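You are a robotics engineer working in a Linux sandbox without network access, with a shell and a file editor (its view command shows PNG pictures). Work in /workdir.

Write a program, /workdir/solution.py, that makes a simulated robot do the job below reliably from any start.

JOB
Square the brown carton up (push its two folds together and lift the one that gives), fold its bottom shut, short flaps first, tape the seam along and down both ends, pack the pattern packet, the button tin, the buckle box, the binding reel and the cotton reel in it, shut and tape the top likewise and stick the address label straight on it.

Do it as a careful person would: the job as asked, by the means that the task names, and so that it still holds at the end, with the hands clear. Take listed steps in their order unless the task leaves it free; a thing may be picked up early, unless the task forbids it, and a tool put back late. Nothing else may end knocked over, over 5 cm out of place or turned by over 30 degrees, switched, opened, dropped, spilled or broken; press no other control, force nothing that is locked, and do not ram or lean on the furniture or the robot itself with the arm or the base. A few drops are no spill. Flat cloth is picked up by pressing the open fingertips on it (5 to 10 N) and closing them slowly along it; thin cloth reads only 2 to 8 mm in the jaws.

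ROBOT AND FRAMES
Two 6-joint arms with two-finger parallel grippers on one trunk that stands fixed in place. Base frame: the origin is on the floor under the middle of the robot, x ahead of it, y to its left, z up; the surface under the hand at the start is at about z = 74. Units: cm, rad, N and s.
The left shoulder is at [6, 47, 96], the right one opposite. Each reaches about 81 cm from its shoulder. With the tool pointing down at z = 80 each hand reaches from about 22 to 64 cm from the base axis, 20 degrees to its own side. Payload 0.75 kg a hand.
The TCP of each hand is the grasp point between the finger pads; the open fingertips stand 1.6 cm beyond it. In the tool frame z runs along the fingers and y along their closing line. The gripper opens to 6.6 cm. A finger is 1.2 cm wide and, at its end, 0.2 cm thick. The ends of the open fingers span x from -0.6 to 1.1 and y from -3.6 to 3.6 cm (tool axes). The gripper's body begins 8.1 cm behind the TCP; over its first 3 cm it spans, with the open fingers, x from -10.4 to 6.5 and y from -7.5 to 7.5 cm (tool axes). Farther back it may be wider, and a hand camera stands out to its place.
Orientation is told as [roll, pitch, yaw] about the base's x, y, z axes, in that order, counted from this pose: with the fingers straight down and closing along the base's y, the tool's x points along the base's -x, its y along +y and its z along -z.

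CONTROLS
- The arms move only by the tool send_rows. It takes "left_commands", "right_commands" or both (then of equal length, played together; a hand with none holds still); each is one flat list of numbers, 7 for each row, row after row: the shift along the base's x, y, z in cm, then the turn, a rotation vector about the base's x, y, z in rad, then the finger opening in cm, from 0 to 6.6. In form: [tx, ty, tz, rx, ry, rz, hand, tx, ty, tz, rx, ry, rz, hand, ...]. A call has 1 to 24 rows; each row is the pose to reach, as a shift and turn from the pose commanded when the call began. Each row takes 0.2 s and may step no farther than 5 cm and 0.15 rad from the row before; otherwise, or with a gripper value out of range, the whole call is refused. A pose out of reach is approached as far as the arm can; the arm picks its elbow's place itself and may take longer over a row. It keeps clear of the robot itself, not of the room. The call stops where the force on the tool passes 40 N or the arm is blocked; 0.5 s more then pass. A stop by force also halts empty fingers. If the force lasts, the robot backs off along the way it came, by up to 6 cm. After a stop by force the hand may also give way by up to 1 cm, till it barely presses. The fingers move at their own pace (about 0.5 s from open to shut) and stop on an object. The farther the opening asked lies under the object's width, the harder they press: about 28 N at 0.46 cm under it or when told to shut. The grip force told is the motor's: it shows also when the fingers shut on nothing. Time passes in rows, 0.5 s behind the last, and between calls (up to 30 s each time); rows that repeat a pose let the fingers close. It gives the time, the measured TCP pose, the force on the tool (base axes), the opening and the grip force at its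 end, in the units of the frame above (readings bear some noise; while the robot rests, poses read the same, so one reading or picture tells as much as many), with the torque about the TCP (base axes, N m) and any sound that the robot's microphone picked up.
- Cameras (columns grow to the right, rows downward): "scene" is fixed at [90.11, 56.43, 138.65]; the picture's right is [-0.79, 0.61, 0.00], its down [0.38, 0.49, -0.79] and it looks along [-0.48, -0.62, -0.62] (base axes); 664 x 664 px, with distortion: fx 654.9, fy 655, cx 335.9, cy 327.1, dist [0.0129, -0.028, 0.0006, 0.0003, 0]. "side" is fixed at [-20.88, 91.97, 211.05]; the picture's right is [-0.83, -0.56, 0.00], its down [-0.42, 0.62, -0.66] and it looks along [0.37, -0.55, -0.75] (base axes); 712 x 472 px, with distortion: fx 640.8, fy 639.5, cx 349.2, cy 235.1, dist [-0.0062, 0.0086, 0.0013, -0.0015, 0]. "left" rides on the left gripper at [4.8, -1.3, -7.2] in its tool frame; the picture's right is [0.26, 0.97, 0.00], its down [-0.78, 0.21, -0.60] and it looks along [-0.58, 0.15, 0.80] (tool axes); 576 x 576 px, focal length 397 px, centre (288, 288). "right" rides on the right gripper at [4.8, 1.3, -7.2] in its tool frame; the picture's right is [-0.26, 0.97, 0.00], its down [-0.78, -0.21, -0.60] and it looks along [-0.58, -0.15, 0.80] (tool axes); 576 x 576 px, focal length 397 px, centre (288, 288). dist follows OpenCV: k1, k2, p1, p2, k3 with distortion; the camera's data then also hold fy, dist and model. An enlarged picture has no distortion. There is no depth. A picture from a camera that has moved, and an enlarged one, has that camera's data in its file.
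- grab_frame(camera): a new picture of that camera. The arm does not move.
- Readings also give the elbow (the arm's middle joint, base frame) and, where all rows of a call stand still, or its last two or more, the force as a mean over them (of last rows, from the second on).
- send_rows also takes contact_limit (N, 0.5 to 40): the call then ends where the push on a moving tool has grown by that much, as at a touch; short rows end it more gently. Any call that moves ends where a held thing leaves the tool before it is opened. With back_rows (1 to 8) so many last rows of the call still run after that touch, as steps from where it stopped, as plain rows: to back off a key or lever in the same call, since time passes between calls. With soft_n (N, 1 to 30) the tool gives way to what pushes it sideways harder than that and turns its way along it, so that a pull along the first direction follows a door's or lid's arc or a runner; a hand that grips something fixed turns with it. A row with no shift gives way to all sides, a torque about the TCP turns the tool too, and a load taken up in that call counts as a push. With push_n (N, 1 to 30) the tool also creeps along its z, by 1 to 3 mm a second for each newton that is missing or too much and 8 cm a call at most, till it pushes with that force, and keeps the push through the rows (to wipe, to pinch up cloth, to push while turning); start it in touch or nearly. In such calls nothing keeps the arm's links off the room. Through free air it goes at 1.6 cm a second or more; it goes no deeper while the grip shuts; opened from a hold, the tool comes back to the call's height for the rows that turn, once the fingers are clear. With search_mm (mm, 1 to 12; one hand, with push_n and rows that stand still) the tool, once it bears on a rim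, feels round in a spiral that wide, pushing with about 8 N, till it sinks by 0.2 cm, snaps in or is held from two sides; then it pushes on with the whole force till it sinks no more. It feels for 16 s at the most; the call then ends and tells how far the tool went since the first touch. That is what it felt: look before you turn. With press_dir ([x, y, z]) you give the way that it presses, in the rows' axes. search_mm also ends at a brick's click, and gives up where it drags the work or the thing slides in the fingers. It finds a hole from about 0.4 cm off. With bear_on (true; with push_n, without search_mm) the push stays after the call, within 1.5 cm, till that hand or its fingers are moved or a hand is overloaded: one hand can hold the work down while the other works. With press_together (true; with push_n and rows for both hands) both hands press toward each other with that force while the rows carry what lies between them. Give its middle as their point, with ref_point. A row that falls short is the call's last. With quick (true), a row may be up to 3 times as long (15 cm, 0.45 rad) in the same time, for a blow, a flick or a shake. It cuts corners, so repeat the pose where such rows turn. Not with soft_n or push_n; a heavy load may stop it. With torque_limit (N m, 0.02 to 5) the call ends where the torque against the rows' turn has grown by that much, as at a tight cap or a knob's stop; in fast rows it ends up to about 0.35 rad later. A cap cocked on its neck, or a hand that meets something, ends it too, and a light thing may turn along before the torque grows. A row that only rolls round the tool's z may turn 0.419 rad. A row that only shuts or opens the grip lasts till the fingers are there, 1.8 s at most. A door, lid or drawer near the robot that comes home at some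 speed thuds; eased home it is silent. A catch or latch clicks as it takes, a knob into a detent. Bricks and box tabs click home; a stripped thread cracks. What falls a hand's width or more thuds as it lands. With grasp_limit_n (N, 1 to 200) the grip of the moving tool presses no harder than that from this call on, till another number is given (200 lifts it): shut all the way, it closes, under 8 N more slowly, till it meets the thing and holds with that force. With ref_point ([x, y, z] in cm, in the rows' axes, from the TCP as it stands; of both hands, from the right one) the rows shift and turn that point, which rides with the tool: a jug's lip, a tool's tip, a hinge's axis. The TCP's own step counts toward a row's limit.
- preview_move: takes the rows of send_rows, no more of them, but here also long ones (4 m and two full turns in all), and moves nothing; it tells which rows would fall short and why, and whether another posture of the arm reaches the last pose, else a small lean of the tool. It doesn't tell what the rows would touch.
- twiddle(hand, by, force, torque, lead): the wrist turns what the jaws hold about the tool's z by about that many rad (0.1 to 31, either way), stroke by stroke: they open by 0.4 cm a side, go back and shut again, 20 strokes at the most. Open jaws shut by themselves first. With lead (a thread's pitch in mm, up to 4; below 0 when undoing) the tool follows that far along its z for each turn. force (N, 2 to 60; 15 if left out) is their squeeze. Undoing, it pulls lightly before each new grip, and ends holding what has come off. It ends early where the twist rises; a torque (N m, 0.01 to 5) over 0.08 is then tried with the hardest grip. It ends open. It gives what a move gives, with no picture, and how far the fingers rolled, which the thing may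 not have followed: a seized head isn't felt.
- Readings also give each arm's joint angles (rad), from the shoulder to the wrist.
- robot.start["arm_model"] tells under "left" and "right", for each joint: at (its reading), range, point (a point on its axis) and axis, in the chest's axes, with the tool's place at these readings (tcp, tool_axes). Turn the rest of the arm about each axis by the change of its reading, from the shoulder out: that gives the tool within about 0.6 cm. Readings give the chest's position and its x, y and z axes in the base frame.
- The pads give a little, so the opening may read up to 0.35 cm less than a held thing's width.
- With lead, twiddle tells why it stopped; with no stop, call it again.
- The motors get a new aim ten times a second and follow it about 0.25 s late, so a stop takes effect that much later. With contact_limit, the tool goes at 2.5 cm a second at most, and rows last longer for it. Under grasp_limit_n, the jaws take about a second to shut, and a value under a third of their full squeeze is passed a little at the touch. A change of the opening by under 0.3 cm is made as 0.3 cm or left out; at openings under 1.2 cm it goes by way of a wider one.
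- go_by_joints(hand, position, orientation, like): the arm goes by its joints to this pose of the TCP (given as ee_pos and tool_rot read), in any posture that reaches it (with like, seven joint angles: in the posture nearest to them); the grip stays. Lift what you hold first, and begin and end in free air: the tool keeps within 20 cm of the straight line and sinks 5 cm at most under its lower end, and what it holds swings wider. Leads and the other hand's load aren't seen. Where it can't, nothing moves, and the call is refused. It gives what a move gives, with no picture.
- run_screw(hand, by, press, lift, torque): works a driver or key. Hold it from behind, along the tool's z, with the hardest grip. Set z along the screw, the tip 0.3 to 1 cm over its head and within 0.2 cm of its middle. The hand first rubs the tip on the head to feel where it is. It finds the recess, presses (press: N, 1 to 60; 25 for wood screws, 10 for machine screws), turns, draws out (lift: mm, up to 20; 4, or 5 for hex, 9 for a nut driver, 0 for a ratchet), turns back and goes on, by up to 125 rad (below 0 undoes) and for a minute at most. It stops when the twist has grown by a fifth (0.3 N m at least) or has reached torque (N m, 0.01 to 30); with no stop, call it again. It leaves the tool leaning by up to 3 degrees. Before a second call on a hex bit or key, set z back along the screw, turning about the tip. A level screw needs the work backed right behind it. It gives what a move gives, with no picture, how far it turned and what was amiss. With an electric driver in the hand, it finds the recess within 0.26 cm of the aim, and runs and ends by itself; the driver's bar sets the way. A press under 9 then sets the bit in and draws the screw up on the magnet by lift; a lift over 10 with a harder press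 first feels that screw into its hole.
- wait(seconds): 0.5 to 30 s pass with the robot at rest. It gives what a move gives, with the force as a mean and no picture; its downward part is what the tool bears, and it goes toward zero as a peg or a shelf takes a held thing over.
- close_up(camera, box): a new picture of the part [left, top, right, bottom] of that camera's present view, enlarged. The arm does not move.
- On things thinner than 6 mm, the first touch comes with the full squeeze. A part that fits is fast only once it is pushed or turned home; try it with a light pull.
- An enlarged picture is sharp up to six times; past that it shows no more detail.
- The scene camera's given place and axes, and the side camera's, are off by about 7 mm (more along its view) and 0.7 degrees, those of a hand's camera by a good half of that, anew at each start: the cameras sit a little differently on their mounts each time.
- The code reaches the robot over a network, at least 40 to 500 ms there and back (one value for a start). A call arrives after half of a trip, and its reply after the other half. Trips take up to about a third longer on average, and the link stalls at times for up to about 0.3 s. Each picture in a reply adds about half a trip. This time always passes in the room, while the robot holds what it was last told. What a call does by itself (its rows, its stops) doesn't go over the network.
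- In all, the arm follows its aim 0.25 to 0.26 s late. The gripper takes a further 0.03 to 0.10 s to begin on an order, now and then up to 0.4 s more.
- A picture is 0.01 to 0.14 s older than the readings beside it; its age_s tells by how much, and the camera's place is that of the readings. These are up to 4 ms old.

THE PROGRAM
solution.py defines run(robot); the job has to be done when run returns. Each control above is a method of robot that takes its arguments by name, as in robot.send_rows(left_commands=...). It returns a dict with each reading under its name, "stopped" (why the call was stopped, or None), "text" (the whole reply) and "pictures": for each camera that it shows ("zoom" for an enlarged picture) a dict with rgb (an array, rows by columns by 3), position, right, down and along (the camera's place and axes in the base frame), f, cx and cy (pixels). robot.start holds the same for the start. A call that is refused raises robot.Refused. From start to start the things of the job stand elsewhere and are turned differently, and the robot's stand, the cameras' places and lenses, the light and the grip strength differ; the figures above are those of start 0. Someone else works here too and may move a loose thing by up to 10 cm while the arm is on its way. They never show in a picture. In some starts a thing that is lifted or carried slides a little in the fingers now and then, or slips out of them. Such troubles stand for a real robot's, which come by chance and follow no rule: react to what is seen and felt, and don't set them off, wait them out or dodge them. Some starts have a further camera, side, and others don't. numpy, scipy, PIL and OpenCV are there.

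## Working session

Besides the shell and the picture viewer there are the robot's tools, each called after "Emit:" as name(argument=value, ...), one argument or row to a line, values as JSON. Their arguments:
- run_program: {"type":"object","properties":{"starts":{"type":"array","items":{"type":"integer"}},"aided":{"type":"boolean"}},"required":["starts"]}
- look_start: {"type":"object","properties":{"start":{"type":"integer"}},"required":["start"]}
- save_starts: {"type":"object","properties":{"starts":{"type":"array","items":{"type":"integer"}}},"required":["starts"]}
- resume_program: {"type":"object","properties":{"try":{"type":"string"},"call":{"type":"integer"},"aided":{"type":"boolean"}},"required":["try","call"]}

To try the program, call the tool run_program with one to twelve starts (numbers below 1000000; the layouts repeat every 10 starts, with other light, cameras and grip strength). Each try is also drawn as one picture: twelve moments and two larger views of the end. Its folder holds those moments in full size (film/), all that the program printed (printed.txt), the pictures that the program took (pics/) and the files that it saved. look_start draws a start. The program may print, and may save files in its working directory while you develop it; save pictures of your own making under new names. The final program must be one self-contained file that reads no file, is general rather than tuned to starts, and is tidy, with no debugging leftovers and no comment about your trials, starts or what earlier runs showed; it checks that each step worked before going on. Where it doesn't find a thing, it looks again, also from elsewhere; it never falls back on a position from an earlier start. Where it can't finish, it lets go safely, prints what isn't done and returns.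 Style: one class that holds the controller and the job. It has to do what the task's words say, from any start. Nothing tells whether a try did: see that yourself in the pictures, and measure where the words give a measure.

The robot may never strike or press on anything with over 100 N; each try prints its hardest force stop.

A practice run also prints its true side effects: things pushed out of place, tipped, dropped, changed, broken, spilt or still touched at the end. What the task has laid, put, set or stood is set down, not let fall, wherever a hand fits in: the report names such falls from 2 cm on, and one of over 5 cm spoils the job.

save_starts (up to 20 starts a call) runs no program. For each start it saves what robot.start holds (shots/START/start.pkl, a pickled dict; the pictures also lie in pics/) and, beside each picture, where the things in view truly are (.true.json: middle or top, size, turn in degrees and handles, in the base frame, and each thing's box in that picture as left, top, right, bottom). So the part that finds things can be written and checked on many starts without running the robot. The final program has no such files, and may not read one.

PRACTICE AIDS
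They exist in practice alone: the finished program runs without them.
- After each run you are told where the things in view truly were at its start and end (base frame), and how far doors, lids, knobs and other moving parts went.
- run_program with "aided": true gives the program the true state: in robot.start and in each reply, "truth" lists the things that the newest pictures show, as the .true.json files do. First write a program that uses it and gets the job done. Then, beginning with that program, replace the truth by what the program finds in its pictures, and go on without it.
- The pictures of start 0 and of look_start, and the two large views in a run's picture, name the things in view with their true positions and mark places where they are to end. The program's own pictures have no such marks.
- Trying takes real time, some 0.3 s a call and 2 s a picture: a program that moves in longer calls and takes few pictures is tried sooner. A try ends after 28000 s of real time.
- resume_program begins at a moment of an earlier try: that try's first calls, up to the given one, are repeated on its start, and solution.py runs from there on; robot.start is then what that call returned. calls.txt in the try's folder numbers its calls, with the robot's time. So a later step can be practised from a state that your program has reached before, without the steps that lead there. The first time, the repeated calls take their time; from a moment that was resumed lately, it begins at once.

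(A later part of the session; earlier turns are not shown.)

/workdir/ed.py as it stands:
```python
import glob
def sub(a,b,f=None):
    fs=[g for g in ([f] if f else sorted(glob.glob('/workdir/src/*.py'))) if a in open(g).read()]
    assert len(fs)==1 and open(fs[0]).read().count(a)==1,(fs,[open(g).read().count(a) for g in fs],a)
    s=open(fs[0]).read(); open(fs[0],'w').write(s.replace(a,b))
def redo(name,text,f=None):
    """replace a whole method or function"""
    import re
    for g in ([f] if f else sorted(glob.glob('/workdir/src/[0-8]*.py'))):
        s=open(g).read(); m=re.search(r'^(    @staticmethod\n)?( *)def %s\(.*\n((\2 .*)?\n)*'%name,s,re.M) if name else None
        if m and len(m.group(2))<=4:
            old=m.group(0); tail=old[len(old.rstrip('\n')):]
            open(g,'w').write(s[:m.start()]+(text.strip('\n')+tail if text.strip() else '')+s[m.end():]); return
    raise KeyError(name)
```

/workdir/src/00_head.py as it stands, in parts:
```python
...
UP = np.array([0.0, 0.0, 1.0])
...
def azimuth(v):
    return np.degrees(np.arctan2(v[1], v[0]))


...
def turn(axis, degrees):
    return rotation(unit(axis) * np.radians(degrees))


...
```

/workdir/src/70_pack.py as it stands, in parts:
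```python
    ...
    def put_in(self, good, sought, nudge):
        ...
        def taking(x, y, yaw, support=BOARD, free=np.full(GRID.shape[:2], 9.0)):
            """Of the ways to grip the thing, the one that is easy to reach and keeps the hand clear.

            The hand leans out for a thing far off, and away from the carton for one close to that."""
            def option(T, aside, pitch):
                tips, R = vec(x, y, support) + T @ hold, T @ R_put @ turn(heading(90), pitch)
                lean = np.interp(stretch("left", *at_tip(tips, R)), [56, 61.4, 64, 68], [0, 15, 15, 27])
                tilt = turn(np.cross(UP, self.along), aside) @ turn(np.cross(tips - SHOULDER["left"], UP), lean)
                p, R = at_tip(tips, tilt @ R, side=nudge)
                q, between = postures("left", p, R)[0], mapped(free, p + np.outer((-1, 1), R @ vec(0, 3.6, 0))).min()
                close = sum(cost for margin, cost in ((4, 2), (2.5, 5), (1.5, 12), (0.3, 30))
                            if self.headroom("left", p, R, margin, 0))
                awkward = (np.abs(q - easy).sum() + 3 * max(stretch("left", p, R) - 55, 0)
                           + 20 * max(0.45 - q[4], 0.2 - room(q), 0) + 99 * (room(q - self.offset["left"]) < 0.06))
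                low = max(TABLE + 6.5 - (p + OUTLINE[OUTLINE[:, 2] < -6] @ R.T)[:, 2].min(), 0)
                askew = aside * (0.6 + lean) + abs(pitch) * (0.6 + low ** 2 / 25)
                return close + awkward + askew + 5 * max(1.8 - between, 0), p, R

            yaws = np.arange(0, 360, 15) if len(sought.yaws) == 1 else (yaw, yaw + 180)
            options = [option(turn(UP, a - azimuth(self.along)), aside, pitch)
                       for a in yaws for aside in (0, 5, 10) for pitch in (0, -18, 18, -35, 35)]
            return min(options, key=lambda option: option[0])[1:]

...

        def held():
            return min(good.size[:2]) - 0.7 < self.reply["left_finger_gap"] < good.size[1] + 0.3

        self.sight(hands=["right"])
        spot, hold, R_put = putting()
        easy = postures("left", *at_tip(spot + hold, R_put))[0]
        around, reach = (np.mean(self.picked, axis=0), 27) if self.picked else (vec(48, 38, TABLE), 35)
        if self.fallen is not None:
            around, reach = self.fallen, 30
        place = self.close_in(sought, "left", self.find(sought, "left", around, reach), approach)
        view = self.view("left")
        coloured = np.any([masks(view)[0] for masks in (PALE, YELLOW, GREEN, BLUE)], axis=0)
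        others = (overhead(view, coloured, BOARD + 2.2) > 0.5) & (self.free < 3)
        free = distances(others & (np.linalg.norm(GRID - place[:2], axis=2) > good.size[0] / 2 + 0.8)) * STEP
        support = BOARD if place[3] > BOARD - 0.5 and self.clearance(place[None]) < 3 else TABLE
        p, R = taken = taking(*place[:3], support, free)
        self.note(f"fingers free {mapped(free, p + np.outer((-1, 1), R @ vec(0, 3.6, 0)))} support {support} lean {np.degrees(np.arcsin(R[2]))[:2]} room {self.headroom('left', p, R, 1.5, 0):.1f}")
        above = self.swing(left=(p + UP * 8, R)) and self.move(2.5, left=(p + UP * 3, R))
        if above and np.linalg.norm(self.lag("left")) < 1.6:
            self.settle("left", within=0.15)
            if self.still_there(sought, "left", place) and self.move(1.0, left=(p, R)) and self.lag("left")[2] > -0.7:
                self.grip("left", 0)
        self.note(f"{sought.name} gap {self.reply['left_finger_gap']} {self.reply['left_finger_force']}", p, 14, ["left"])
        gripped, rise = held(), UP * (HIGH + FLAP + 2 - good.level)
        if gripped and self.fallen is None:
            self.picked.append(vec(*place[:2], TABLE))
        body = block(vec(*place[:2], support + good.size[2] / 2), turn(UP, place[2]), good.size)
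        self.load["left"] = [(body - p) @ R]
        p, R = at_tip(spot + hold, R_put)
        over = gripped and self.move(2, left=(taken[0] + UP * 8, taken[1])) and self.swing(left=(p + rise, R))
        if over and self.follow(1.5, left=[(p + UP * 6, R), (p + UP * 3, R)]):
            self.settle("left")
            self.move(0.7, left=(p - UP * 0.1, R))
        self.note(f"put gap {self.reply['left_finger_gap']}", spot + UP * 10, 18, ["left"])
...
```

```bash
cd /workdir && cat src/10_motion.py src/85_job.py src/90_dev.py
```

```text
class Packer:
    """The controller and the job."""

    def __init__(self, robot):
        self.robot = robot
        self.reply = robot.start
        self.sent, self.aim, self.planned, self.push, self.load = {}, {}, {}, {}, {}
        self.slip, self.offset = ({h: np.zeros(6) for h in HANDS} for _ in range(2))
        for h in HANDS:
            self.adopt(h, anew=True)
        self.gap, self.lost, self.picked = {h: OPEN for h in HANDS}, set(), []
        self.blocks = {"stand": (vec(0, 0, 0), heading(0), 18, 70, 84),
                       "far side": (vec(82, 0, 0), heading(0), 18, 35, 101)}
        self.white, self.mount, self.lens = {}, {}, {}
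        for camera, picture in robot.start["pictures"].items():
            view = self.seen(camera, picture)
            self.mount[camera] = np.zeros(6)
            self.lens[camera] = SimpleNamespace(origin=view.origin, axes=view.axes, f=view.f,
                                                centre=view.centre, size=view.light.shape[::-1])
        self.fixed = [camera for camera in self.lens if camera not in HANDS]
        self.free = self.rim = self.along = self.shear = self.flaps = None
        self.grasp = self.gun = self.rest = self.taped = self.fallen = None

    # ---------------------------------------------------------------- moving the arms

    def joints(self, hand):
        """The true joint angles: those that are read, and their offsets."""
        return np.delete(vec(*self.reply[hand + "_joint angles"]), 2) + self.offset[hand]

    def pose(self, hand):
        return forward(hand, self.joints(hand))

    def tips(self, hand, edge=0.0, side=0.0):
        p, R = self.pose(hand)
        return p + R @ vec(MIDDLE + edge, side, TIP)

    def adopt(self, hand, anew=False):
        """Take the measured pose as the aim, so that the next move starts free of strain."""
        q = self.planned[hand] = self.joints(hand)
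        self.aim[hand], self.push[hand] = forward(hand, q), np.zeros(6)
        if anew:
            self.sent[hand] = forward(hand, q - self.offset[hand] - 0.87 * yielding(hand, q)[0])

    def order(self, hand, q, force):
        """The pose to ask for so that the soft joints come to rest at q and exert the force."""
        droop, give = yielding(hand, q)
        lead = give @ force - droop
        self.slip[hand] = np.clip(self.slip[hand] + (q - self.planned[hand]) / 0.002, -1, 1)
        self.planned[hand] = q
        lead += 0.9 * self.slip[hand] * (FRICTION[0] / 1000 + FRICTION[1] * np.abs(lead))
        return forward(hand, np.clip(q + lead - self.offset[hand], JOINT_RANGE[:, 0] + 0.01, JOINT_RANGE[:, 1] - 0.01))

    @staticmethod
    def between(starts, ends, step, angle):
        """Poses on straight lines from each hand's start to its end, as many as the longest way needs."""
        swings = {h: rotvec(ends[h][1] @ starts[h][1].T) for h in ends}
        needs = [max(np.linalg.norm(ends[h][0] - starts[h][0]) / step, np.linalg.norm(swings[h]) / angle) for h in ends]
        count = int(np.ceil(max(1, *needs)))
        return [(f, {h: (starts[h][0] + (ends[h][0] - starts[h][0]) * f, rotation(swings[h] * f) @ starts[h][1])
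                     for h in ends})
                for f in np.arange(1, count + 1) / count]

    def send(self, rows, **options):
        """Play rows of (place, axes, opening) for each hand; False if the robot stopped on the way."""
        for first in range(0, len(rows), 24):
            part = rows[first:first + 24]
            commands = {h + "_commands": [float(x) for p, R, gap in (row[h] for row in part)
                                          for x in (*(p - self.sent[h][0]), *rotvec(R @ self.sent[h][1].T), gap)]
                        for h in part[0]}
            self.reply = self.robot.send_rows(**commands, **options)
            short = [int(re.search(r"\d+", why).group()) for name, why in self.reply.items() if "out of reach" in name]
            for h, (p, R, gap) in part[min(short, default=0) - 1].items():
                self.sent[h], self.gap[h] = (p, R), gap
            if short or self.reply["stopped"]:
                self.lost.update(part[0])
                for h in HANDS if self.reply["stopped"] else part[0]:
                    self.adopt(h, anew=bool(self.reply["stopped"]))
                return False
        return True

    def drive(self, plans, step=4.0, **options):
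        """Pass through waypoints of (joint angles, opening, force) in straight lines."""
        rows, last = [], dict(self.sent)
        for points in zip(*plans.values()):
            points = dict(zip(plans, points))
            goals = {h: forward(h, points[h][0]) for h in plans}
            begin = dict(self.planned)
            for f, poses in self.between(self.aim, goals, step, 0.135):
                orders = {h: self.order(h, nearest_posture(h, *poses[h], begin[h] + (q - begin[h]) * f),
                                        self.push[h] + (force - self.push[h]) * f)
                          for h, (q, _, force) in points.items()}
                rows += [{h: (*row[h], points[h][1]) for h in plans}
                         for _, row in self.between(last, orders, 4.95, 0.148)]
                last = orders
            for h in plans:
                self.aim[h], self.push[h] = goals[h], points[h][2]
        return self.send(rows, **options)

    def waypoint(self, hand, near, p=None, R=None, gap=None, force=None):
        p = self.aim[hand][0] if p is None else p
        R = self.aim[hand][1] if R is None else R
        return (nearest_posture(hand, p, R, near), self.gap[hand] if gap is None else gap,
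                np.zeros(6) if force is None else np.pad(force, (0, 6 - len(force))))

    def follow(self, step=4.0, options=None, **paths):
        """Move one or both hands in straight lines through lists of (place, axes[, opening[, force]])."""
        plans = {}
        for h, path in paths.items():
            plans[h], near = [], self.planned[h]
            for goal in path:
                plans[h].append(self.waypoint(h, near, *goal))
                near = plans[h][-1][0]
        return self.drive(plans, step, **(options or {}))

    def move(self, step=4.0, options=None, **goals):
        return self.follow(step, options, **{h: [goal] for h, goal in goals.items()})

    def shifted(self, hand, by, gap=None):
        return self.aim[hand][0] + by, self.aim[hand][1], gap

    def headroom(self, hand, p, R, margin=2.0, floor=TABLE + CLUTTER):
        """How far a hand at this pose has to rise to be clear of the table and of what stands on it."""
        points = p + np.vstack([OUTLINE, *self.load.get(hand, ())]) @ R.T
        need = floor + margin - points[:, 2].min()
        for centre, way, half_length, half_width, top in self.blocks.values():
            d = points - centre
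            over = (np.abs(d @ way) < half_length + margin) & (np.abs(d @ np.cross(UP, way)) < half_width + margin)
            if over.any():
                need = max(need, top + margin - points[over, 2].min())
        return max(need, 0.0)

    def swing(self, rising=True, **goals):
        """Go to poses along straight lines of the joints, rising over what is in the way."""
        for h, goal in goals.items():
            if self.planned[h][4] < 0:
                self.rewind(h, *goal[:2])
            elif h in self.lost:
                self.rewind(h, *self.pose(h))
        plans, parts = {}, np.linspace(0, 1, 41)
        for h, (p, R, *rest) in goals.items():
            q0, q1 = self.planned[h], postures(h, p, R)[0]
            line = [q0 + (q1 - q0) * f for f in parts]
            poses = [forward(h, q) for q in line]
            need = np.array([self.headroom(h, *pose) for pose in poses]) * rising
            rise = np.maximum((need - 25 * np.abs(parts[:, None] - parts)).max(axis=1), 0)
            path = [q0] + [nearest_posture(h, pose[0] + UP * dz, pose[1], q)
                           for q, pose, dz in zip(line, poses, rise)] + [q1]
            poses = [forward(h, q) for q in path]
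            rows = [max(np.linalg.norm(b[0] - a[0]) / 4.2, np.linalg.norm(rotvec(b[1] @ a[1].T)) / 0.128, 1e-6)
                    for a, b in zip(poses, poses[1:])]
            plans[h] = (np.array(path), np.cumsum([0] + rows), rest[0] if rest and rest[0] is not None else self.gap[h])
        count = int(np.ceil(max(rows[-1] for _, rows, _ in plans.values())))
        return self.drive({h: [(vec(*(np.interp(f * rows[-1], rows, joint) for joint in path.T)), gap, np.zeros(6))
                               for f in np.arange(1, count + 1) / count]
                           for h, (path, rows, gap) in plans.items()}, 4.9)

    def rewind(self, hand, p, R, posture=0):
        """Go through free air to a pose, with the wrist bent down (posture 0) or up (1); a long way in two halves."""
        def go(q):
            q = q - self.offset[hand] - yielding(hand, q)[0]
            p, R = forward(hand, q)
            angles = Rotation.from_matrix(R @ DOWNWARD).as_euler("xyz")
            self.reply = self.robot.go_by_joints(hand=hand, position=p.tolist(), orientation=angles.tolist(),
                                                 like=np.insert(q, 2, 0).tolist())
            self.adopt(hand)
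            self.sent[hand] = (p, R)

        start, end = self.joints(hand), postures(hand, p, R)[posture]
        if np.abs(end - start).max() > 1:
            with suppress(self.robot.Refused):
                go((start + end) / 2)
        go(end)
        self.lost.discard(hand)

    def lag(self, hand):
        """From where a hand is to where it should be."""
        return self.aim[hand][0] - self.pose(hand)[0]

    def settle(self, *hands, within=0.25):
        """Correct what the free hands are still off their aims."""
        off = {h: self.lag(h) for h in hands}
        late = [h for h in hands if np.linalg.norm(off[h]) > within]
        for h in late:
            self.sent[h] = (self.sent[h][0] - off[h] * np.interp(np.linalg.norm(off[h]), [0.4, 1.2], [0.7, 1]),
                            self.sent[h][1])
        if late:
            self.drive({h: [(self.planned[h], self.gap[h], self.push[h])] for h in late})

    def grip(self, hand, gap, **options):
        return self.drive({hand: [(self.planned[hand], gap, self.push[hand])]}, **options)

    def land(self, **goals):
        """Lower the fingertips to rest lightly on the table at these poses."""
        self.move(0.8, **{h: (p - UP * 0.45, R) for h, (p, R) in goals.items()})
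        for h in goals:
            self.adopt(h)

    def bear(self, hand, force):
        """Press down on what lies under the fingertips, and go on doing so until the hand is moved."""
        self.send([{hand: (*self.sent[hand], self.gap[hand])}] * 6, push_n=force, press_dir=[0, 0, -1], bear_on=True)

    # ---------------------------------------------------------------- the job

    def steps(self):
        return [("find the carton", self.calibrate),
                ("square the carton up", self.square),
                ("fold the bottom shut", self.fold_bottom),
                ("tape the bottom", self.tape),
                ("turn the carton over", self.turn_over),
                ("pack the goods", self.pack),
                ("shut the top", self.shut_top),
                ("tape the top", self.tape),
                ("stick the label on", self.label)]

    def let_go(self):
        """Put the tape gun back if it is in the hand, open both hands and take them clear."""
        if "right" in self.load:
            with suppress(Exception):
                self.return_gun()
        for hand in HANDS:
            with suppress(Exception):
                self.adopt(hand)
                self.grip(hand, OPEN)
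                self.move(2, **{hand: self.shifted(hand, UP * 4 - self.aim[hand][1][:, 2] * 6)})
                self.park(hand)

    def work(self):
        steps = self.steps()
        for done, (_, step) in enumerate(steps):
            try:
                step()
            except Exception as why:
                self.let_go()
                print(f"Stopped: {why}. Not done: {'; '.join(name for name, _ in steps[done:])}.")
                return
        print("The carton is packed, taped and labelled.")


# ======== development aids
import pickle, glob, copy, os, time, traceback
DRY=False; SHOTS=True
np.set_printoptions(precision=1,suppress=True,linewidth=250)
_log=open('log.txt','w'); DEV=SimpleNamespace(s=None,n=0,truth={},fits=0,t0=time.time(),pics={},last={})
def log(*a):
    _log.write(' '.join(f'{x:.2f}' if isinstance(x,float) else str(x) for x in a)+'\n'); _log.flush()
class Spy:
    def __init__(s,robot): s.robot=robot; s.start=robot.start; s.Refused=robot.Refused; DEV.truth={t['name']:t for t in robot.start.get('truth',[])}
    def __getattr__(s,name):
        def call(**k):
            DEV.n+=1; r=getattr(s.robot,name)(**k)
            if name not in('grab_frame','close_up'): DEV.truth={}
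            DEV.truth.update({t['name']:t for t in r.get('truth',[])})
            for t in r.get('truth',[]):
                if 'centre' in t and DEV.s and (t['name']=='brown carton' or not t['name'].startswith('brown')):
                    c=vec(*t['centre']); was,n=DEV.last.get(t['name'],(c,0)); DEV.last[t['name']]=(c,DEV.n)
                    near=min(np.linalg.norm(vec(*r.get(h+'_ee_pos',DEV.s.reply[h+'_ee_pos']))-c) for h in HANDS)
                    if np.linalg.norm(c-was)>1 and DEV.n-n<=1 and near>(19 if 'carton' in t['name'] else 11 if 'gun' in t['name'] else 5.5) or np.linalg.norm(c-was)>0.7 and any(w in t['name'] for w in('board','feeder','card','leaf')): log(f"  MOVED #{DEV.n}",t['name'],was,c,f'near{near:.0f}')
            odd=[k[:60]+':'+str(v)[:50] for k,v in r.items() if ('reach' in k or 'heard' in k or 'clear' in k or 'short' in k) and v and 'chest' not in k and 'rip' not in str(v)]
            if r.get('stopped') or odd: log(f'  !! #{DEV.n}',where(),(r['stopped'] or '')[:90],*odd)
            return r
        return call
def where():
    import sys; f=sys._getframe(2)
    while f.f_code.co_name in('call','send','drive','follow','move','swing','settle','grip','both','land','bear','rewind','park'): f=f.f_back
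    return f'{f.f_code.co_name}:{f.f_lineno}'
def _short(n): return n.replace('brown carton','').replace(' flap','').replace('bottom','B').replace('top','T').replace(' ','')
def angles():
    T={_short(n):t for n,t in DEV.truth.items() if n.startswith('brown')}; out=''
    for n in ('rightwall','leftwall','backwall'):
        if n in T: out+=f"th={T[n]['now'] if n!='backwall' else 180-T[n]['now']:.0f}"; break
    for e in 'BT':
        L=[f"{n[0]}{T[n+e]['now']:.0f}" for n in ('front','back','left','right') if n+e in T and abs(T[n+e]['now'])>=1.5]
        if L: out+=' '+e+'['+' '.join(L)+']'
    b=box_truth()
    if b: out+=f' C{b[0]} y{azimuth(b[1])%180:.0f}'+(f' TILT{np.degrees(np.arccos(abs(b[2][2]))):.0f}' if 0.05<abs(b[2][2])<0.9986 else '')
    return out
def shot(s,P,half=24,cam='scene'):
    lens=s.lens[cam]; r=min(half*lens.f/np.linalg.norm(P-lens.origin),min(lens.size)/2-1); m=np.clip(project(lens,P),r,vec(*lens.size)-r)
    s.robot.close_up(camera=cam,box=[int(b) for b in (*(m-r),*(m+r))])
def note(s,tag,P=None,half=24,hands=HANDS):
    if DRY: return
    if P is None: return log(f'#{DEV.n}',tag)
    if SHOTS: shot(s,vec(P[0],P[1],max(P[2],82)),half)
    o=f"#{DEV.n} {tag}"
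    for h in hands: o+=f" {h[0]}e{s.pose(h)[0]-s.aim[h][0]}F{np.round(s.reply[h+'_wrist_force']).astype(int)}"
    log(o,angles())
Packer.note=note
def rolled(s,top,way,miss,off):
    if DRY: miss[:]=0; off[:]=0; return
    if SHOTS>1: shot(s,top,22)
    r=s.roller(s.pose('right'))-top; log(f"#{DEV.n} roller",vec(r@way,r@np.cross(way,UP),r[2]),'miss',vec(miss@way,miss@np.cross(way,UP),miss[2]),'F',np.round(s.reply['right_wrist_force']).astype(int),str(s.reply.get('heard',''))[:60],true_roller(s))
def true_roller(s):
    if 'red tape gun' not in DEV.truth or not box_truth():
        if 'truth' not in s.reply: return ''
        shot(s,s.rim+UP*6,30)
    g,b=DEV.truth.get('red tape gun'),box_truth()
    if not g or not b: return ''
    c=vec(*g['centre']); G=s.held_gun(s.pose('right'),s.grasp)[1]; d=unit(vec(*g['handles'][0])-c); e=G@unit(vec(-9.33,-1.73,0))
    T=rotation(np.cross(e,d))@G; w=b[1]*np.sign(b[1]@s.along); r=c+T@ROLLER-b[0]-UP*(HIGH/2+0.25)
    return f"TRUE{vec(r@w,r@np.cross(w,UP),r[2])} swing{np.degrees(np.cross(e,d))@G} lean{np.degrees(np.arctan2(-T[:,0]@w,-T[2,0])):.0f} cant{np.degrees(T[2,2]):.0f},{np.degrees(T[:,2]@w):.0f}"
Packer.rolled=rolled
def box_truth():
    """centre, a (toward the carton's left wall), t (toward its top), theta"""
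    for n in ('left','right','back'):
        w=DEV.truth.get('brown carton %s wall'%n)
        if not w: continue
        c=vec(*w['centre']); k=unit(vec(*w['axis'])); d=unit(vec(*w['pivot'])-c); th=w['now']
        if n=='left': t=-k; d=turn(t,-1.3)@d; a=turn(t,th-180)@d; return c-a*11.18,a,t,th
        if n=='right': t=-k; d=turn(t,-1.3)@-d; a=turn(t,th-180)@d; return c+a*11.18,a,t,th
        t=-k; th=180-th; a=turn(t,-0.9)@-d; return c-turn(t,180-th)@a*7.68,a,t,th
_seen=Packer.seen
def seen(s,camera,picture):
    v=_seen(s,camera,picture); v.camera=camera; v.rgb=picture['rgb']; v.call=DEV.n
    if 'dist' in picture:
        K=[np.array([[v.f,0,v.centre[0]],[0,fy,v.centre[1]],[0,0,1]]) for fy in (picture['fy'],v.f)]; v.rgb=cv2.undistort(v.rgb,K[0],vec(*picture['dist']),None,K[1])
    return v
Packer.seen=seen
def overlay(views,solids,masks=None):
    ims=[]
    for v in views:
        im=v.rgb.copy()
        for so in solids: cv2.polylines(im,[cv2.convexHull((np.clip(project(v,so),-1e4,1e4)*8-4).round().astype(np.int32))],True,(255,0,255),1,cv2.LINE_AA,3)
        ims.append(cv2.resize(im,None,fx=480/len(im),fy=480/len(im),interpolation=cv2.INTER_AREA))
    cv2.imwrite(f'fit_{DEV.n:04d}.jpg',np.hstack(ims)[...,::-1])
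def keep(tag,views,**more):
    with open('views.pkl','ab') as f: pickle.dump(dict(n=DEV.n,tag=tag,truth=DEV.truth,views=[{k:(cv2.imencode('.jpg',x,[1,96])[1] if k=='rgb' else x) for k,x in vars(v).items() if k not in('light','red','yellow','samples')}|{'hidden':np.packbits(np.isnan(v.light))} for v in views],white=dict(DEV.s.white),**more),f)
def kept(s,tag,views,text=''):
    if not DRY: keep(tag,views,rim=s.rim,along=s.along,pose={h:s.pose(h) for h in HANDS}); log(f'#{DEV.n}',tag,text)
Packer.kept=kept
_match=match
def match(views,masks,shape,guesses,spread,margin):
    x,against,length=_match(views,masks,shape,guesses,spread,margin); err=''
    overlay(views,shape(*x)); keep(shape.__name__,views,x=x,guesses=guesses,spread=spread,margin=margin,rim=DEV.s.rim)
    b=box_truth()
    if masks is card_masks and b:
        c,a,t,th=b; c0=np.mean(shape(*x)[::3],axis=(0,1)); th=180-th if t[2]<-0.7 else th
        err=f'err{vec(*(c0-c),(x[2]-azimuth(a)+90)%180-90,(x[3] if len(x)>3 else 2)-th)} '+angles()
    if masks is not card_masks:
        c=np.mean(shape(*x)[0],axis=0); t=min((t for t in DEV.truth.values() if 'centre' in t and not t['name'].startswith('brown') and ('gun' in t['name'])==(masks is gun_masks)),key=lambda t:np.linalg.norm(c-t['centre']),default=None)
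        if t and masks is gun_masks:
            c,G=(vec(*x[:2],x[3]),turn(UP,x[2])) if len(x)==4 else DEV.s.held_gun(DEV.s.pose('right'),x); err=f"gun err{(c-t['centre'])@G} tilt {np.degrees(np.arccos(np.clip(G[2,2],-1,1))):.0f}/{t['tilt']} yaw {t['yaw']}"
        elif t: err=f"{t['name']} err{c-t['centre']} yaw {t['yaw']}"
    log(f'#{DEV.n} fit',x,f'v{len(views)} {against:.2f} L{length:.0f}',err); return x,against,length
def save(s,name):
    pickle.dump({k:v for k,v in s.__dict__.items() if k not in('robot','reply')},open(f'state_{DEV.n:04d}.pkl','wb')); log(f'== #{DEV.n} {name} t{s.reply["time"]:.0f} real{time.time()-DEV.t0:.0f}')
def fresh(robot):
    DEV.s=Packer(Spy(robot)); return DEV.s
def resumed(robot,run,call):
    s=DEV.s=Packer.__new__(Packer); s.__dict__.update(pickle.load(open(f'/workdir/runs/{run}/state_{call:04d}.pkl','rb'))); s.robot=Spy(robot); s.reply=robot.start; DEV.n=call
    if DRY: robot.take(s); s.reply=robot.r
    return s
def play(s,first=0,last=None):
    for name,step in s.steps()[first:last]:
        if not DRY: save(s,name)
        try: step()
        except Exception as why: log('TROUBLE',name,repr(why)[:200],[f'{f.name}:{f.lineno}' for f in traceback.extract_tb(why.__traceback__)][1:]); s.let_go(); return False
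    if not DRY: save(s,'end')
    return True
def onto(view, pixels, height):
    """Where the rays through pixels meet a level plane."""
    rays = np.insert((np.asarray(pixels, float) - view.centre) / view.f, 2, 1, axis=-1) @ view.axes.T
    return view.origin + rays * (height - view.origin[2]) / rays[..., 2:]
```

```bash
cd /workdir && export PYTHONPATH=/workdir:$PYTHONPATH && cat > /tmp/e.py <<'EOF'
from ed import *
sub('''                close = sum(cost for margin, cost in ((4, 2), (2.5, 5), (1.5, 12), (0.3, 30))
''','''                close = sum(cost for margin, cost in ((4, 2), (2.5, 5), (1.5, 12), (0.3, 30 * astray))
''')
sub('''            options = [option(turn(UP, a - azimuth(self.along)), aside, pitch)
                       for a in yaws for aside in (0, 5, 10) for pitch in (0, -18, 18, -35, 35)]
''','''            options = [option(turn(UP, a - azimuth(self.along)), aside, pitch)
                       for a in yaws for aside in (0, 5, 10) for pitch in ((0, -18, 18, -35, 35) if astray else (0,))]
''')
sub('''        if self.fallen is not None:
            around, reach = self.fallen, 30
''','''        astray = self.fallen is not None
        if astray:
            around, reach = self.fallen, 30
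''')
sub('''        if gripped and self.fallen is None:
''','''        if gripped and not astray:
''')
EOF
python3 /tmp/e.py && python3 fin.py && cat dry.py | head -60; cat mk.sh; cat lg.sh
```

```text
1859 lines; 0 over 120
# python3 dry.py [starts] [v]erbose [r]ender [q]uiet about hands
import pickle,glob,solution as m,fake,sys,numpy as np
from vis import flat_from_truth
from solution import vec,heading,azimuth,UP,turn,block,disc
m.DRY=True; P=m.Packer; O=dict(P.__dict__); R='r' in sys.argv; CARD=(150,122,90)
def install(S,f):
    c,al,T=flat_from_truth(S%10); w=c+al*7.5; L=T['address label']
    gun=vec(*(vec(*L['centre'])+m.turn(UP,L['yaw']+91)@vec(-2.7,13,0))[:2],L['yaw']+100); P.T=T
    f.things={'carton':[(p,CARD) for p in m.lying(w[0],w[1],azimuth(al))],'gun':list(zip(m.resting_gun(*gun),[(160,108,55),(165,65,60)]))}
    f.things['board']=[(block(vec(*T['button tin']['centre'][:2],74.45),np.eye(3),(34,34,0.9)),(78,82,87))] if 0 else []
    def locate(s,shape,g,*a,**k):
        f.things['carton']=[(p,CARD) for p in shape(*g[0])]; return O['locate'](s,shape,g,*a,**k) if R else vec(*g[0])
    P.locate=locate
    if not R:
        def calibrate(s): s.park(*m.HANDS); s.rim=vec(w[0],w[1],74); s.along=al; s.free=pickle.load(open(sorted(glob.glob(f'runs/067_start12{S%10}/state_*'))[1],'rb'))['free']
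        P.calibrate=calibrate
    try: import drymore; drymore.install(m,f,T,gun,O,R)
    except ImportError: pass
for S in [int(a) for a in sys.argv[1:] if a.isdigit()] or range(10):
    print('start',S); f=fake.Fake(S,m,'v' in sys.argv); install(S,f); f.near=1.5 if 'q' in sys.argv else 4.5
    m.run(f)
    print('  tilts',getattr(f,'tilts','')); print('  calls',f.n,'time',round(f.t),*[l for l in open('log.txt') if 'TROUBLE' in l][-1:])
#!/bin/bash
cd /workdir; cat src/[0-9]*.py exp.py > solution.py; python3 -c "import solution"
#!/bin/bash
# logs of the newest run; optional start number
n=$(ls runs | tail -1 | cut -d_ -f1); for d in runs/${n}_start${1:-*}; do echo "# $d"; sed 's/array//g; s/  */ /g; s/\[ /[/g; s/ \]/]/g; s/\. / /g; s/\.\]/]/g; s/-0 /0 /g' $d/log.txt; done
```

```bash
cd /workdir && ls runs | tail -30; cat runs/076_start1007/printed.txt; sed -n 255,330p runs/076_start1007/calls.txt | cut -c1-170
```

```text
072_start198
072_start199
072_start200
072_start201
073_start200
074_start200
075_start193
075_start202
075_start203
075_start204
075_start205
075_start206
075_start207
075_start208
075_start209
075_start210
075_start211
075_start220
076_start1000
076_start1001
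076_start1002
076_start1003
076_start1004
076_start1005
076_start1006
076_start1007
076_start1008
076_start1009
076_start1010
076_start1011
Stopped: the pattern packet is not to be seen. Not done: pack the goods; shut the top; tape the top; stick the label on.
255 451.6 s grab_frame
256 453.2 s send_rows
257 454.8 s send_rows
258 456.5 s send_rows
259 460.5 s send_rows
260 461.9 s send_rows
261 463.1 s send_rows
262 464.0 s go_by_joints
263 467.2 s send_rows
264 467.4 s close_up
265 467.7 s close_up
266 468.4 s close_up
267 468.7 s close_up
268 470.5 s send_rows
269 470.7 s grab_frame
270 475.5 s send_rows
271 475.7 s grab_frame
272 481.4 s send_rows
273 485.6 s send_rows
274 485.8 s grab_frame
275 491.6 s send_rows
276 497.1 s send_rows
277 498.8 s send_rows
278 498.9 s grab_frame
279 504.7 s send_rows
280 509.6 s send_rows
281 509.7 s grab_frame
282 510.9 s send_rows
283 512.6 s send_rows
284 516.7 s send_rows
285 517.6 s send_rows
286 519.3 s send_rows
287 520.6 s send_rows
```

```bash
cd /workdir && grep -h '!!' runs/06[5-9]*/log.txt runs/07*/log.txt | sed 's/  !! #[0-9]* //; s/:[0-9]* / /' | cut -c1-110 | sed 's/[0-9.]\+/N/g' | sort | uniq -c | sort -rn | head -30; grep -l -i 'left the\|leaves\|slip' runs/0[67]*/log.txt
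```

```text
    154 roll  heard:snap
     10 put_in stopped in row N (left hand): the force on the tool passed its limit at N N (the readings
      9 square_up stopped in row N (right hand): the arm was blocked (hand on something outside); the comman
      9 fold_short stopped in row N (right hand): the force on the tool passed its limit at N N (the reading
      8 put_in stopped in row N (left hand): the held thing left the tool; the commanded pose is now the 
      6 take_label  right hand out of reach, approached as far as the arm can:row N (row N: the arm would meet the rob
      5 take_gun stopped in row N (right hand): the force on the tool passed its limit at N N (the reading
      3 turn_over  left hand out of reach, approached as far as the arm can:row N (row N: the arm would meet the rob
      2 turn_over  left hand out of reach, approached as far as the arm can:row N (row N: the arm would meet the robot
      2 take_gun stopped in row N (right hand): the held thing left the tool; the commanded pose is now the
      2 square_up stopped in row N (right hand): the force on the tool passed its limit at N N (the reading
      2 put_in  left hand out of reach, approached as far as the arm can:row N (row N: joint N at its end (N is at the
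      1 square_up stopped in row N (left hand): the force on the tool passed its limit at N N (the readings
      1 put_in stopped in row N (left hand): the held thing left the tool; the commanded pose is now the  heard:thud
      1 put_in  left hand out of reach, approached as far as the arm can:row N (row N: joint N at its end (N is at t
      1 find stopped in row N (right hand): the force on the tool passed its limit at N N (the reading
      1 find  heard:thud
      1 approach stopped in row N (right hand): the force on the tool passed its limit at N N (the reading
      1 approach stopped in row N (right hand): the force on the tool passed its limit at N N (the readin
runs/067_start136/log.txt
runs/070_start174/log.txt
runs/071_start183/log.txt
runs/075_start204/log.txt
runs/075_start206/log.txt
runs/075_start210/log.txt
runs/075_start220/log.txt
```

```bash
cd /workdir && cat src/50_tape.py src/80_label.py
```

```text
    # ---------------------------------------------------------------- taping

    @staticmethod
    def gun_grasp(tilt):
        return tool_axes(vec(sind(tilt), 0, -cosd(tilt)), vec(0, -1, 0))

    def holding(self, point, G, at=np.zeros(3), force=np.zeros(3), bear=1.0):
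        """The right hand's pose that brings a spot of the gun, whose axes are G, to a point, and its push there."""
        tilt, forth, up = self.grasp
        handle = HANDLE + vec(forth, 0, up)
        return (point + G @ (handle - at), G @ self.gun_grasp(tilt), None,
                wrench(force, G @ (at - handle)) + wrench(UP * 4 * bear, G @ (vec(3, 0, 0) - handle)))

    def held_gun(self, pose, grasp):
        """The gun's middle and axes with the right hand at a pose."""
        G = pose[1] @ self.gun_grasp(grasp[0]).T
        return pose[0] - G @ (HANDLE + vec(grasp[1], 0, grasp[2])), G

    def roller(self, pose):
        centre, G = self.held_gun(pose, self.grasp)
        return centre + G @ ROLLER

    def over_gun(self, x, y, yaw, rise, bear=1.0):
        """The pose for the gun at its resting place or above it, as little askew as the forearm's range allows."""
        def pose(askew, rise):
            G = turn(UP, yaw + askew) @ turn(vec(0, -1, 0), np.interp(rise, [2, 12], [0, 18]) + 45 - self.grasp[0])
            return self.holding(vec(x, y, TABLE + 3.8 + rise) + turn(UP, yaw) @ HANDLE, G, HANDLE, bear=bear)

        def cost(askew):
            rolls = vec(*(postures("right", *pose(askew, rise)[:2])[0][3] for rise in (0, 12)),
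                        now if abs(now) > 2.5 else np.nan)
            beyond = np.abs(rolls[:2] - self.offset["right"][3]).max() > 2.93
            return abs(askew - 0.1) + 99 * (beyond or np.nanmax(rolls) - np.nanmin(rolls) > 3)

        now = self.planned["right"][3]
        return pose(min(range(-15, 16), key=cost), rise)

    def swing_gun(self, goal):
        """Carry the gun between its resting place and the carton, by way of a high pose well off the carton."""
        roll = (self.planned["right"][3] + postures("right", *goal[:2])[0][3]) / 2
        for pose in (forward("right", vec(0.1 - 0.2 * roll, -0.25, 1.85, roll, 0.9, 0)), goal[:2]):
            self.swing(False, right=pose)

    def sight_gun(self):
        """Look how the gun sits in the right hand."""
        def shape(*grasp):
            return gun_solids(*self.held_gun(self.pose("right"), grasp))

        views = [self.view(camera, self.pose("right")[0], 20) for camera in ("right", *self.fixed)]
        grasp, against, length = match(views, gun_masks, shape, [self.grasp], [4, 0.7, 0.5], (1.5, 5))
        if self.reply["right_finger_gap"] < 1.2:
            raise RuntimeError("the tape gun has left the hand")
        if against < 0.3 and length > 5:
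            self.grasp = grasp
        tilt, forth, up = self.grasp
        self.load["right"] = [(GUN_OUTLINE - HANDLE - vec(forth, 0, up)) @ self.gun_grasp(tilt)]

    def take_gun(self, fallen=False):
        """Take the tape gun by its handle and lift it."""
        def approach(*place):
            self.swing(right=(*self.over_gun(*place, 10)[:2], OPEN))

        def caught():
            return 1.7 < self.reply["right_finger_gap"] < 2.8

        for _ in range(4):
            self.grasp = vec(45, 0, 0)
            place = self.close_in(TAPE_GUN, "right", self.gun, approach, self.fixed)
            self.gun = place[:3]
            if self.rest is None or not fallen and np.linalg.norm((self.gun - self.rest)[:2]) > 4.5:
                self.rest = self.gun
            self.move(2, right=self.over_gun(*self.gun, 2.5, 0))
            if not self.reply["stopped"]:
                self.settle("right")
                if self.still_there(TAPE_GUN, "right", place, self.fixed):
                    self.move(1.5, right=self.over_gun(*self.gun, 0, 0))
                    self.grip("right", 0)
            self.note(f"gun gap {self.reply['right_finger_gap']} q {self.joints('right')}")
            if caught():
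                self.follow(1.5, right=[self.over_gun(*self.gun, rise) for rise in (2, 12)])
            if caught():
                break
            self.grip("right", OPEN)
            self.move(2, right=self.over_gun(*self.gun, 10, 0))
            self.park("right")
            self.gun = self.find(TAPE_GUN, "right", vec(*self.gun[:2], TABLE), 25)
        else:
            raise RuntimeError("the tape gun's handle is not caught")
        self.grasp[0] += 8
        self.sight_gun()

    def return_gun(self):
        """Lay the gun down where it was first taken from; if it slips out on the way, take it up again for that."""
        for _ in range(3):
            if self.reply["right_finger_gap"] < 1.2:
                del self.load["right"]
                self.park("right")
                self.gun = self.find(TAPE_GUN, "right", vec(*(self.rim[:2] + self.rest[:2]) / 2, TABLE))
                self.take_gun(fallen=True)
            self.swing_gun(self.over_gun(*self.rest, 12))
            if self.reply["right_finger_gap"] >= 1.2:
                break
        self.gun = self.rest
        self.sight_gun()
        self.follow(2, right=[self.over_gun(*self.gun, rise) for rise in (12, 2)])
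        self.settle("right")
        self.follow(0.7, right=[self.over_gun(*self.gun, 0), self.over_gun(*self.gun, -0.3, 0)])
        self.note("gun down", vec(*self.gun[:2], 78), 18)
        self.grip("right", OPEN)
        del self.load["right"]
        self.follow(2, right=[self.over_gun(*self.gun, rise, 0) for rise in (2, 12)])

    def roll_tape(self):
        """Roll the tape up the right end, along the seam and down the left end; the left hand holds the flaps down.

        False if a bare stretch was not heard to take tape."""
        top, way, bare = self.rim + UP * 0.25, self.along, not self.taped
        across, half, miss, heard = np.cross(way, UP), LONG / 2 + CARD, np.zeros(3), []

        def on(a, z, facing, lean, force=0.0, clear=0.0):
            """The roller on the carton, `a` along and `z` above the top's middle; the handle leans ahead by `lean`."""
            normal = UP * cosd(facing) + way * sind(facing)
            nose = -UP * cosd(lean) - way * sind(lean)
            G = np.column_stack([nose, np.cross(nose, across), -across])
            # The arm lags to one side while the handle swings ahead.
            lead = across * 0.65 * (a > 0 and facing == 0)
            return self.holding(top + way * a + UP * z + normal * (ROLLER_RADIUS + clear) + miss + lead,
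                                G, ROLLER, -normal * force)

        def roll(*stops):
            """Pass the stops, and make up for what the gun gives in the grip as it swings about the handle."""
            self.follow(1.0, right=[on(*stop) for stop in stops])
            heard.extend(re.findall("rip", self.reply.get("heard") or ""))
            _, _, facing, _, force, *_ = stops[-1]
            normal, roller = UP * cosd(facing) + way * sind(facing), self.roller(self.pose("right"))
            off = roller - self.roller(self.aim["right"])
            lag = off @ normal * (force > 0)
            deeper = np.clip(1.2 * lag, max(-1.4, -2.6 - miss @ normal), 1.4)
            miss[:] += (normal - UP * 0.8 * (facing > 0)) * deeper - across * ((roller - top) @ across) / 2
            self.rolled(top, way, miss, off)
            if np.linalg.norm(off) > 4 or np.abs(miss).max() > 4 or self.reply["right_finger_gap"] < 1.2:
                raise RuntimeError("the tape gun does not follow the carton")
            return lag

        def align():
            """See from the left hand how far the roller is beside the seam; the gun has turned so far in the jaws."""
            view, roller = self.view("left"), self.roller(self.pose("right"))
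            warmth = view.red + view.yellow / 2
            line = top + np.outer(np.linspace(3, 8, 12) + max((roller - top) @ way, -half), way)
            seam, depth = max(stripe(view, -np.log(view.light) / 2, line, across, 0.3),
                              stripe(view, warmth, line, across, 4.8), key=lambda s: s[1])
            strip, height = stripe(view, warmth, roller + np.outer(np.linspace(0, 2, 6), UP), across, 4.8)
            self.kept("left", [view], f"seam {seam:.2f} {depth:.2f} strip {strip:.2f} {height:.2f}")
            if min(height, depth) > 0.2:
                self.grasp[0] += np.degrees((strip - seam) / (ROLLER - HANDLE)[0])

        def lay(facing, force, *spots):
            """Press the roller on at one spot and roll it to the others; again and harder until tape is heard."""
            for harder in (0, 2, 4) if bare else (2,):
                stops, heard[:] = [(a, z, facing, lean, force + harder) for a, z, lean in spots], []
                for _ in range(4):
                    if roll(stops[0]) > -0.45:
                        break
                for stop in stops[1:]:
                    roll(stop)
                if heard or not bare or harder == 4:
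                    return bool(heard) or not bare
                roll((*stops[-1][:4], 0, 2), (*stops[0][:4], 0, 2))

        self.swing_gun(on(-half, 2, -90, -10, 0, 3))
        self.sight_gun()
        self.move(right=on(-half, 2, -90, -10, 0, 2))
        self.settle("right")
        self.bear("left", 20)
        align()
        roll((-half, 1, -90, -10, 0, 2), (-half, -5.2, -90, -10, 0, 2), (-half, -5.2, -90, -10, 0, 1))
        whole = lay(-90, 6, (-half, -5.2, -10), (-half, -3.7, -10))
        roll((-half, -1, -90, -10, 6))
        roll((-half, 1, -90, -10, 2), (-half, 2.5, -90, -8, 0))
        miss -= way * (miss @ way) * 0.7
        align()
        roll((1.2 - half, 0, 0, 0, 0, 1.3), (1.2 - half, 0, 0, 0, 0, 0.5))
        if not lay(0, 9, (1.2 - half, 0, 0), (-7, 0, 8), (-3, 0, 10)):
            raise RuntimeError("the tape does not take on the seam")
        align()
        level, self.taped = miss[2], True
        self.move(left=self.shifted("left", UP * 4 + way * 3))
        self.settle("left")
        spot, R = self.rim + across * 6 + way * 4, self.leaning(-across, 32)
        self.follow(left=[(*at_tip(spot + UP * 4 + way * 3, R), OPEN), at_tip(spot + UP * 1.05, R)])
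        self.bear("left", 20)
        roll((-3, 0, 0, 10, 0, 0.7))
        whole &= lay(0, 9, (-2.5, 0, 12), (3, 0, 30), (half - 2.5, 0, 50))
        for beyond in (2.2, 3.4, 4.6):
            if roll((half + beyond, 0, 0, 55, 8)) < -1.45:
                break
        miss += UP * (level - miss[2]) + way * (beyond - 2.2 - miss @ way / 2)
        roll((half, -2.2, 90, 55, 0, 1))
        whole &= lay(90, 5, (half, -2.2, 55), (half, -3.7, 55), (half, -5.5, 55))
        roll((half, -5.5, 90, 50, 0, 3), (half, -4, 90, 40, 0, 7))
        miss[:] = 0
        roll((half, 5, 90, 30, 0, 7), (half - 6, 11, 90, 25, 0, 2))
        return whole

    def shows_tape(self):
        """Whether tape is seen all along the seam and on both ends."""
        def contrast(view, spot, normal):
            pixels = project(view, spot + np.outer([-5, -1, 1, 5], np.cross(self.along, UP))).astype(int)
            in_picture = (pixels >= 0).all() and (pixels < view.light.shape[::-1]).all()
            if unit(view.origin - spot) @ normal < 0.2 or not in_picture:
                return np.nan
            tints = np.array([image[pixels[:, 1], pixels[:, 0]]
                              for image in (view.red, view.yellow, np.log(view.light))])
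            return np.abs(tints[:, 1:3, None] - tints[:, None, ::3]).sum(axis=0).min()

        top, views, ends = self.rim + UP * 0.25, [self.view(camera, self.rim) for camera in self.fixed], {}
        for hand in HANDS:
            out = -self.along * MIRROR[hand]
            edge = top + out * (LONG / 2 + CARD)
            ends[hand] = [(edge - UP * z, out) for z in (1.6, 3.7)]
            look = max(self.outlooks(hand, edge, 20, 34),
                       key=lambda q: unit(carried(self.lens[hand], *forward(hand, q)).origin - edge) @ out)
            self.swing(**{hand: forward(hand, look)})
            views.append(self.view(hand))
            self.park(hand)
        seam = [(top + self.along * a, UP) for a in np.arange(-10, 10.1, 1.25)]
        right, left, seam = (np.fmax.reduce([[contrast(view, *spot) for spot in spots] for view in views])
                             for spots in (ends["right"], ends["left"], seam))
        self.kept("tape", views, f"{[(10 * s).round(1) for s in (right, seam, left)]}")
        return not ((right < 0.06).any() or (left < 0.12).any() or (seam < 0.13).sum() > 1)

    def tape(self):
        """Tape the seam and both ends, and go over them again if a stretch stays bare."""
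        self.taped = False
        for _ in range(3):
            if self.taped:
                R = turn(UP, 12) @ tool_axes(-self.along * sind(40) - UP * cosd(40), np.cross(self.along, UP))
                self.swing(left=(*at_tip(self.rim + self.along * 6.7 + UP * 4, R), 4.6))
                self.move(1.5, left=at_tip(self.rim + self.along * 6.7 + UP * CARD, R))
            self.take_gun()
            try:
                whole = self.roll_tape()
            except RuntimeError:
                self.note(f"TROUBLE in pass {traceback.format_exc()[-200:]}")
                whole = False
                self.adopt("right")
                self.move(2, right=self.shifted("right", UP * 12))
            if self.taped:
                self.move(left=self.shifted("left", UP * 8))
                self.settle("left")
                self.park("left")
            self.return_gun()
            self.park("right")
            self.sight([90] * 4, hands=HANDS if self.taped else ["right"])
            self.note(f"tape heard {whole}")
            if whole and self.shows_tape():
                return
        raise RuntimeError("the tape does not cover the seam and both ends")

    # ---------------------------------------------------------------- labelling

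    @staticmethod
    def by_label(centre, way, rise=0.0, back=0.0, gap=None):
        """The right hand, a little askew, with a label's near end between its fingers; `way` runs along the label."""
        R = tool_axes(way * cosd(25) - UP * sind(25), UP) @ turn(vec(0, 1, 0), 15)
        return (*at_tip(centre - way * (3.9 + back) + UP * (0.4 + rise), R), gap)

    def take_label(self):
        """Pinch the end of the label that stands out from the feeder, and peel the label off."""
        def approach(x, y, yaw):
            pose = self.by_label(vec(x, y, FEEDER), heading(yaw), 8, 4, 4.5)
            if self.planned["right"][4] > 0:
                self.park("right")
                self.rewind("right", *pose[:2], 1)
            self.move(right=pose)

        place = self.find(ADDRESS_LABEL, "right", vec(*self.gun[:2], FEEDER), 25)
        for deeper in (0, 0.5, 0.9):
            place = self.close_in(ADDRESS_LABEL, "right", place, approach, self.fixed)
            centre, way = vec(*place[:2], place[3]), heading(place[2])
            self.move(2, right=self.by_label(centre, way, 0, 3.2))
            self.settle("right")
            self.move(1, right=self.by_label(centre, way, 0, -deeper))
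            self.grip("right", 0)
            self.note("shut", centre, 9, ["right"])
            self.follow(0.8, right=[self.by_label(centre, way, rise, -deeper) for rise in (1.1, 3.6)])
            self.move(2, right=self.by_label(centre, way, 12))
            view, across = self.view("right"), np.outer(range(-2, 3), np.cross(UP, way))
            far_half = centre + way * np.linspace(1, 4.5, 8)[:, None, None] + across
            self.kept("lifted", [view], f"white {np.nan_to_num(sampled(view, ADDRESS_LABEL.masks(view)[0], far_half)).mean():.2f}")
            if np.nan_to_num(sampled(view, ADDRESS_LABEL.masks(view)[0], far_half)).mean() < 0.7:
                return
        raise RuntimeError("the label does not come off the feeder")

    def label(self):
        """Lay the label on the top beside the seam, hold it down while the right hand lets go, and press it on."""
        def site(*hands):
            self.sight([90] * 4, hands=hands)
            side = np.cross(UP, self.along)
            return self.rim + UP * 0.25 + side * 3.2, -self.along, side

        def over(a, b, height=1.5, force=0.0):
            """The left hand's fingertips over a spot of the label."""
            R = self.leaning(-heading(90), 35) @ turn(UP, 45)
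            return (*at_tip(centre + way * a + side * b + UP * height, R), 0, -UP * force)

        def dab(a, b):
            return [over(a, b), over(a, b, 0.1, 8), over(a, b, 0.1, 8), over(a, b)]

        def lies_straight():
            self.swing(left=(*forward("left", self.outlooks("left", centre)[0]), OPEN))
            views = [self.view("left")]
            self.park("left")
            views += [self.view(camera, centre, 14) for camera in self.fixed]
            x, against, length = match(views, stuck_masks, label_shape,
                                       [[*centre[:2], azimuth(way), centre[2]]], [2, 2, 10, 0.3], (1.2, 4))
            seen = against < 0.25 and length > 15
            return seen and np.linalg.norm(x[:2] - centre[:2]) < 3 and abs(x[2] - azimuth(way)) < 6

        self.take_label()
        lifted = self.aim["right"]
        for again in (False, True):
            if again:
                self.grip("right", 0)
                self.rewind("right", *lifted, 1)
            centre, way, side = site("left")
            aside = over(0, -11, 8)
            self.swing(left=aside[:3])
            self.follow(3, right=[self.by_label(centre + side * 6 + way * 8, way, 12), self.by_label(centre, way, 9)])
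            self.settle("right")
            self.follow(1.0, right=[self.by_label(centre, way, rise) for rise in (3.6, 1.6, 0.7)])
            self.move(left=over(4.2, -2, 3.5))
            self.follow(1.0, left=dab(4.2, -2) + dab(1.8, -2)[:-1])
            self.note("laid", centre, 12)
            self.follow(1.0, right=[self.by_label(centre, way, rise, back, 1.5)
                                    for rise, back in ((1.3, 0), (1.6, 1.5), (1.9, 4.5))])
            self.note("backed", centre, 12)
            self.move(2, right=self.by_label(centre, way, 10, 6.5))
            self.note("off", centre, 12)
            self.follow(3, left=[over(1.8, -2, 3), aside])
            self.move(right=self.shifted("right", vec(5, -22, 4)))
            self.park(*HANDS)
            centre, way, side = site(*HANDS)
            self.swing(left=over(4.2, 2, 4)[:3])
            for a, b in ((4.2, 2), (1.4, 2), (-1.4, 2), (-4.2, 2), (-4.2, -2), (-1.4, -2)):
                self.follow(1.0, left=dab(a, b))
            self.note("dabbed", centre, 14, ["left"])
            if lies_straight():
                return
        raise RuntimeError("the label is not seen lying straight on the top")
```

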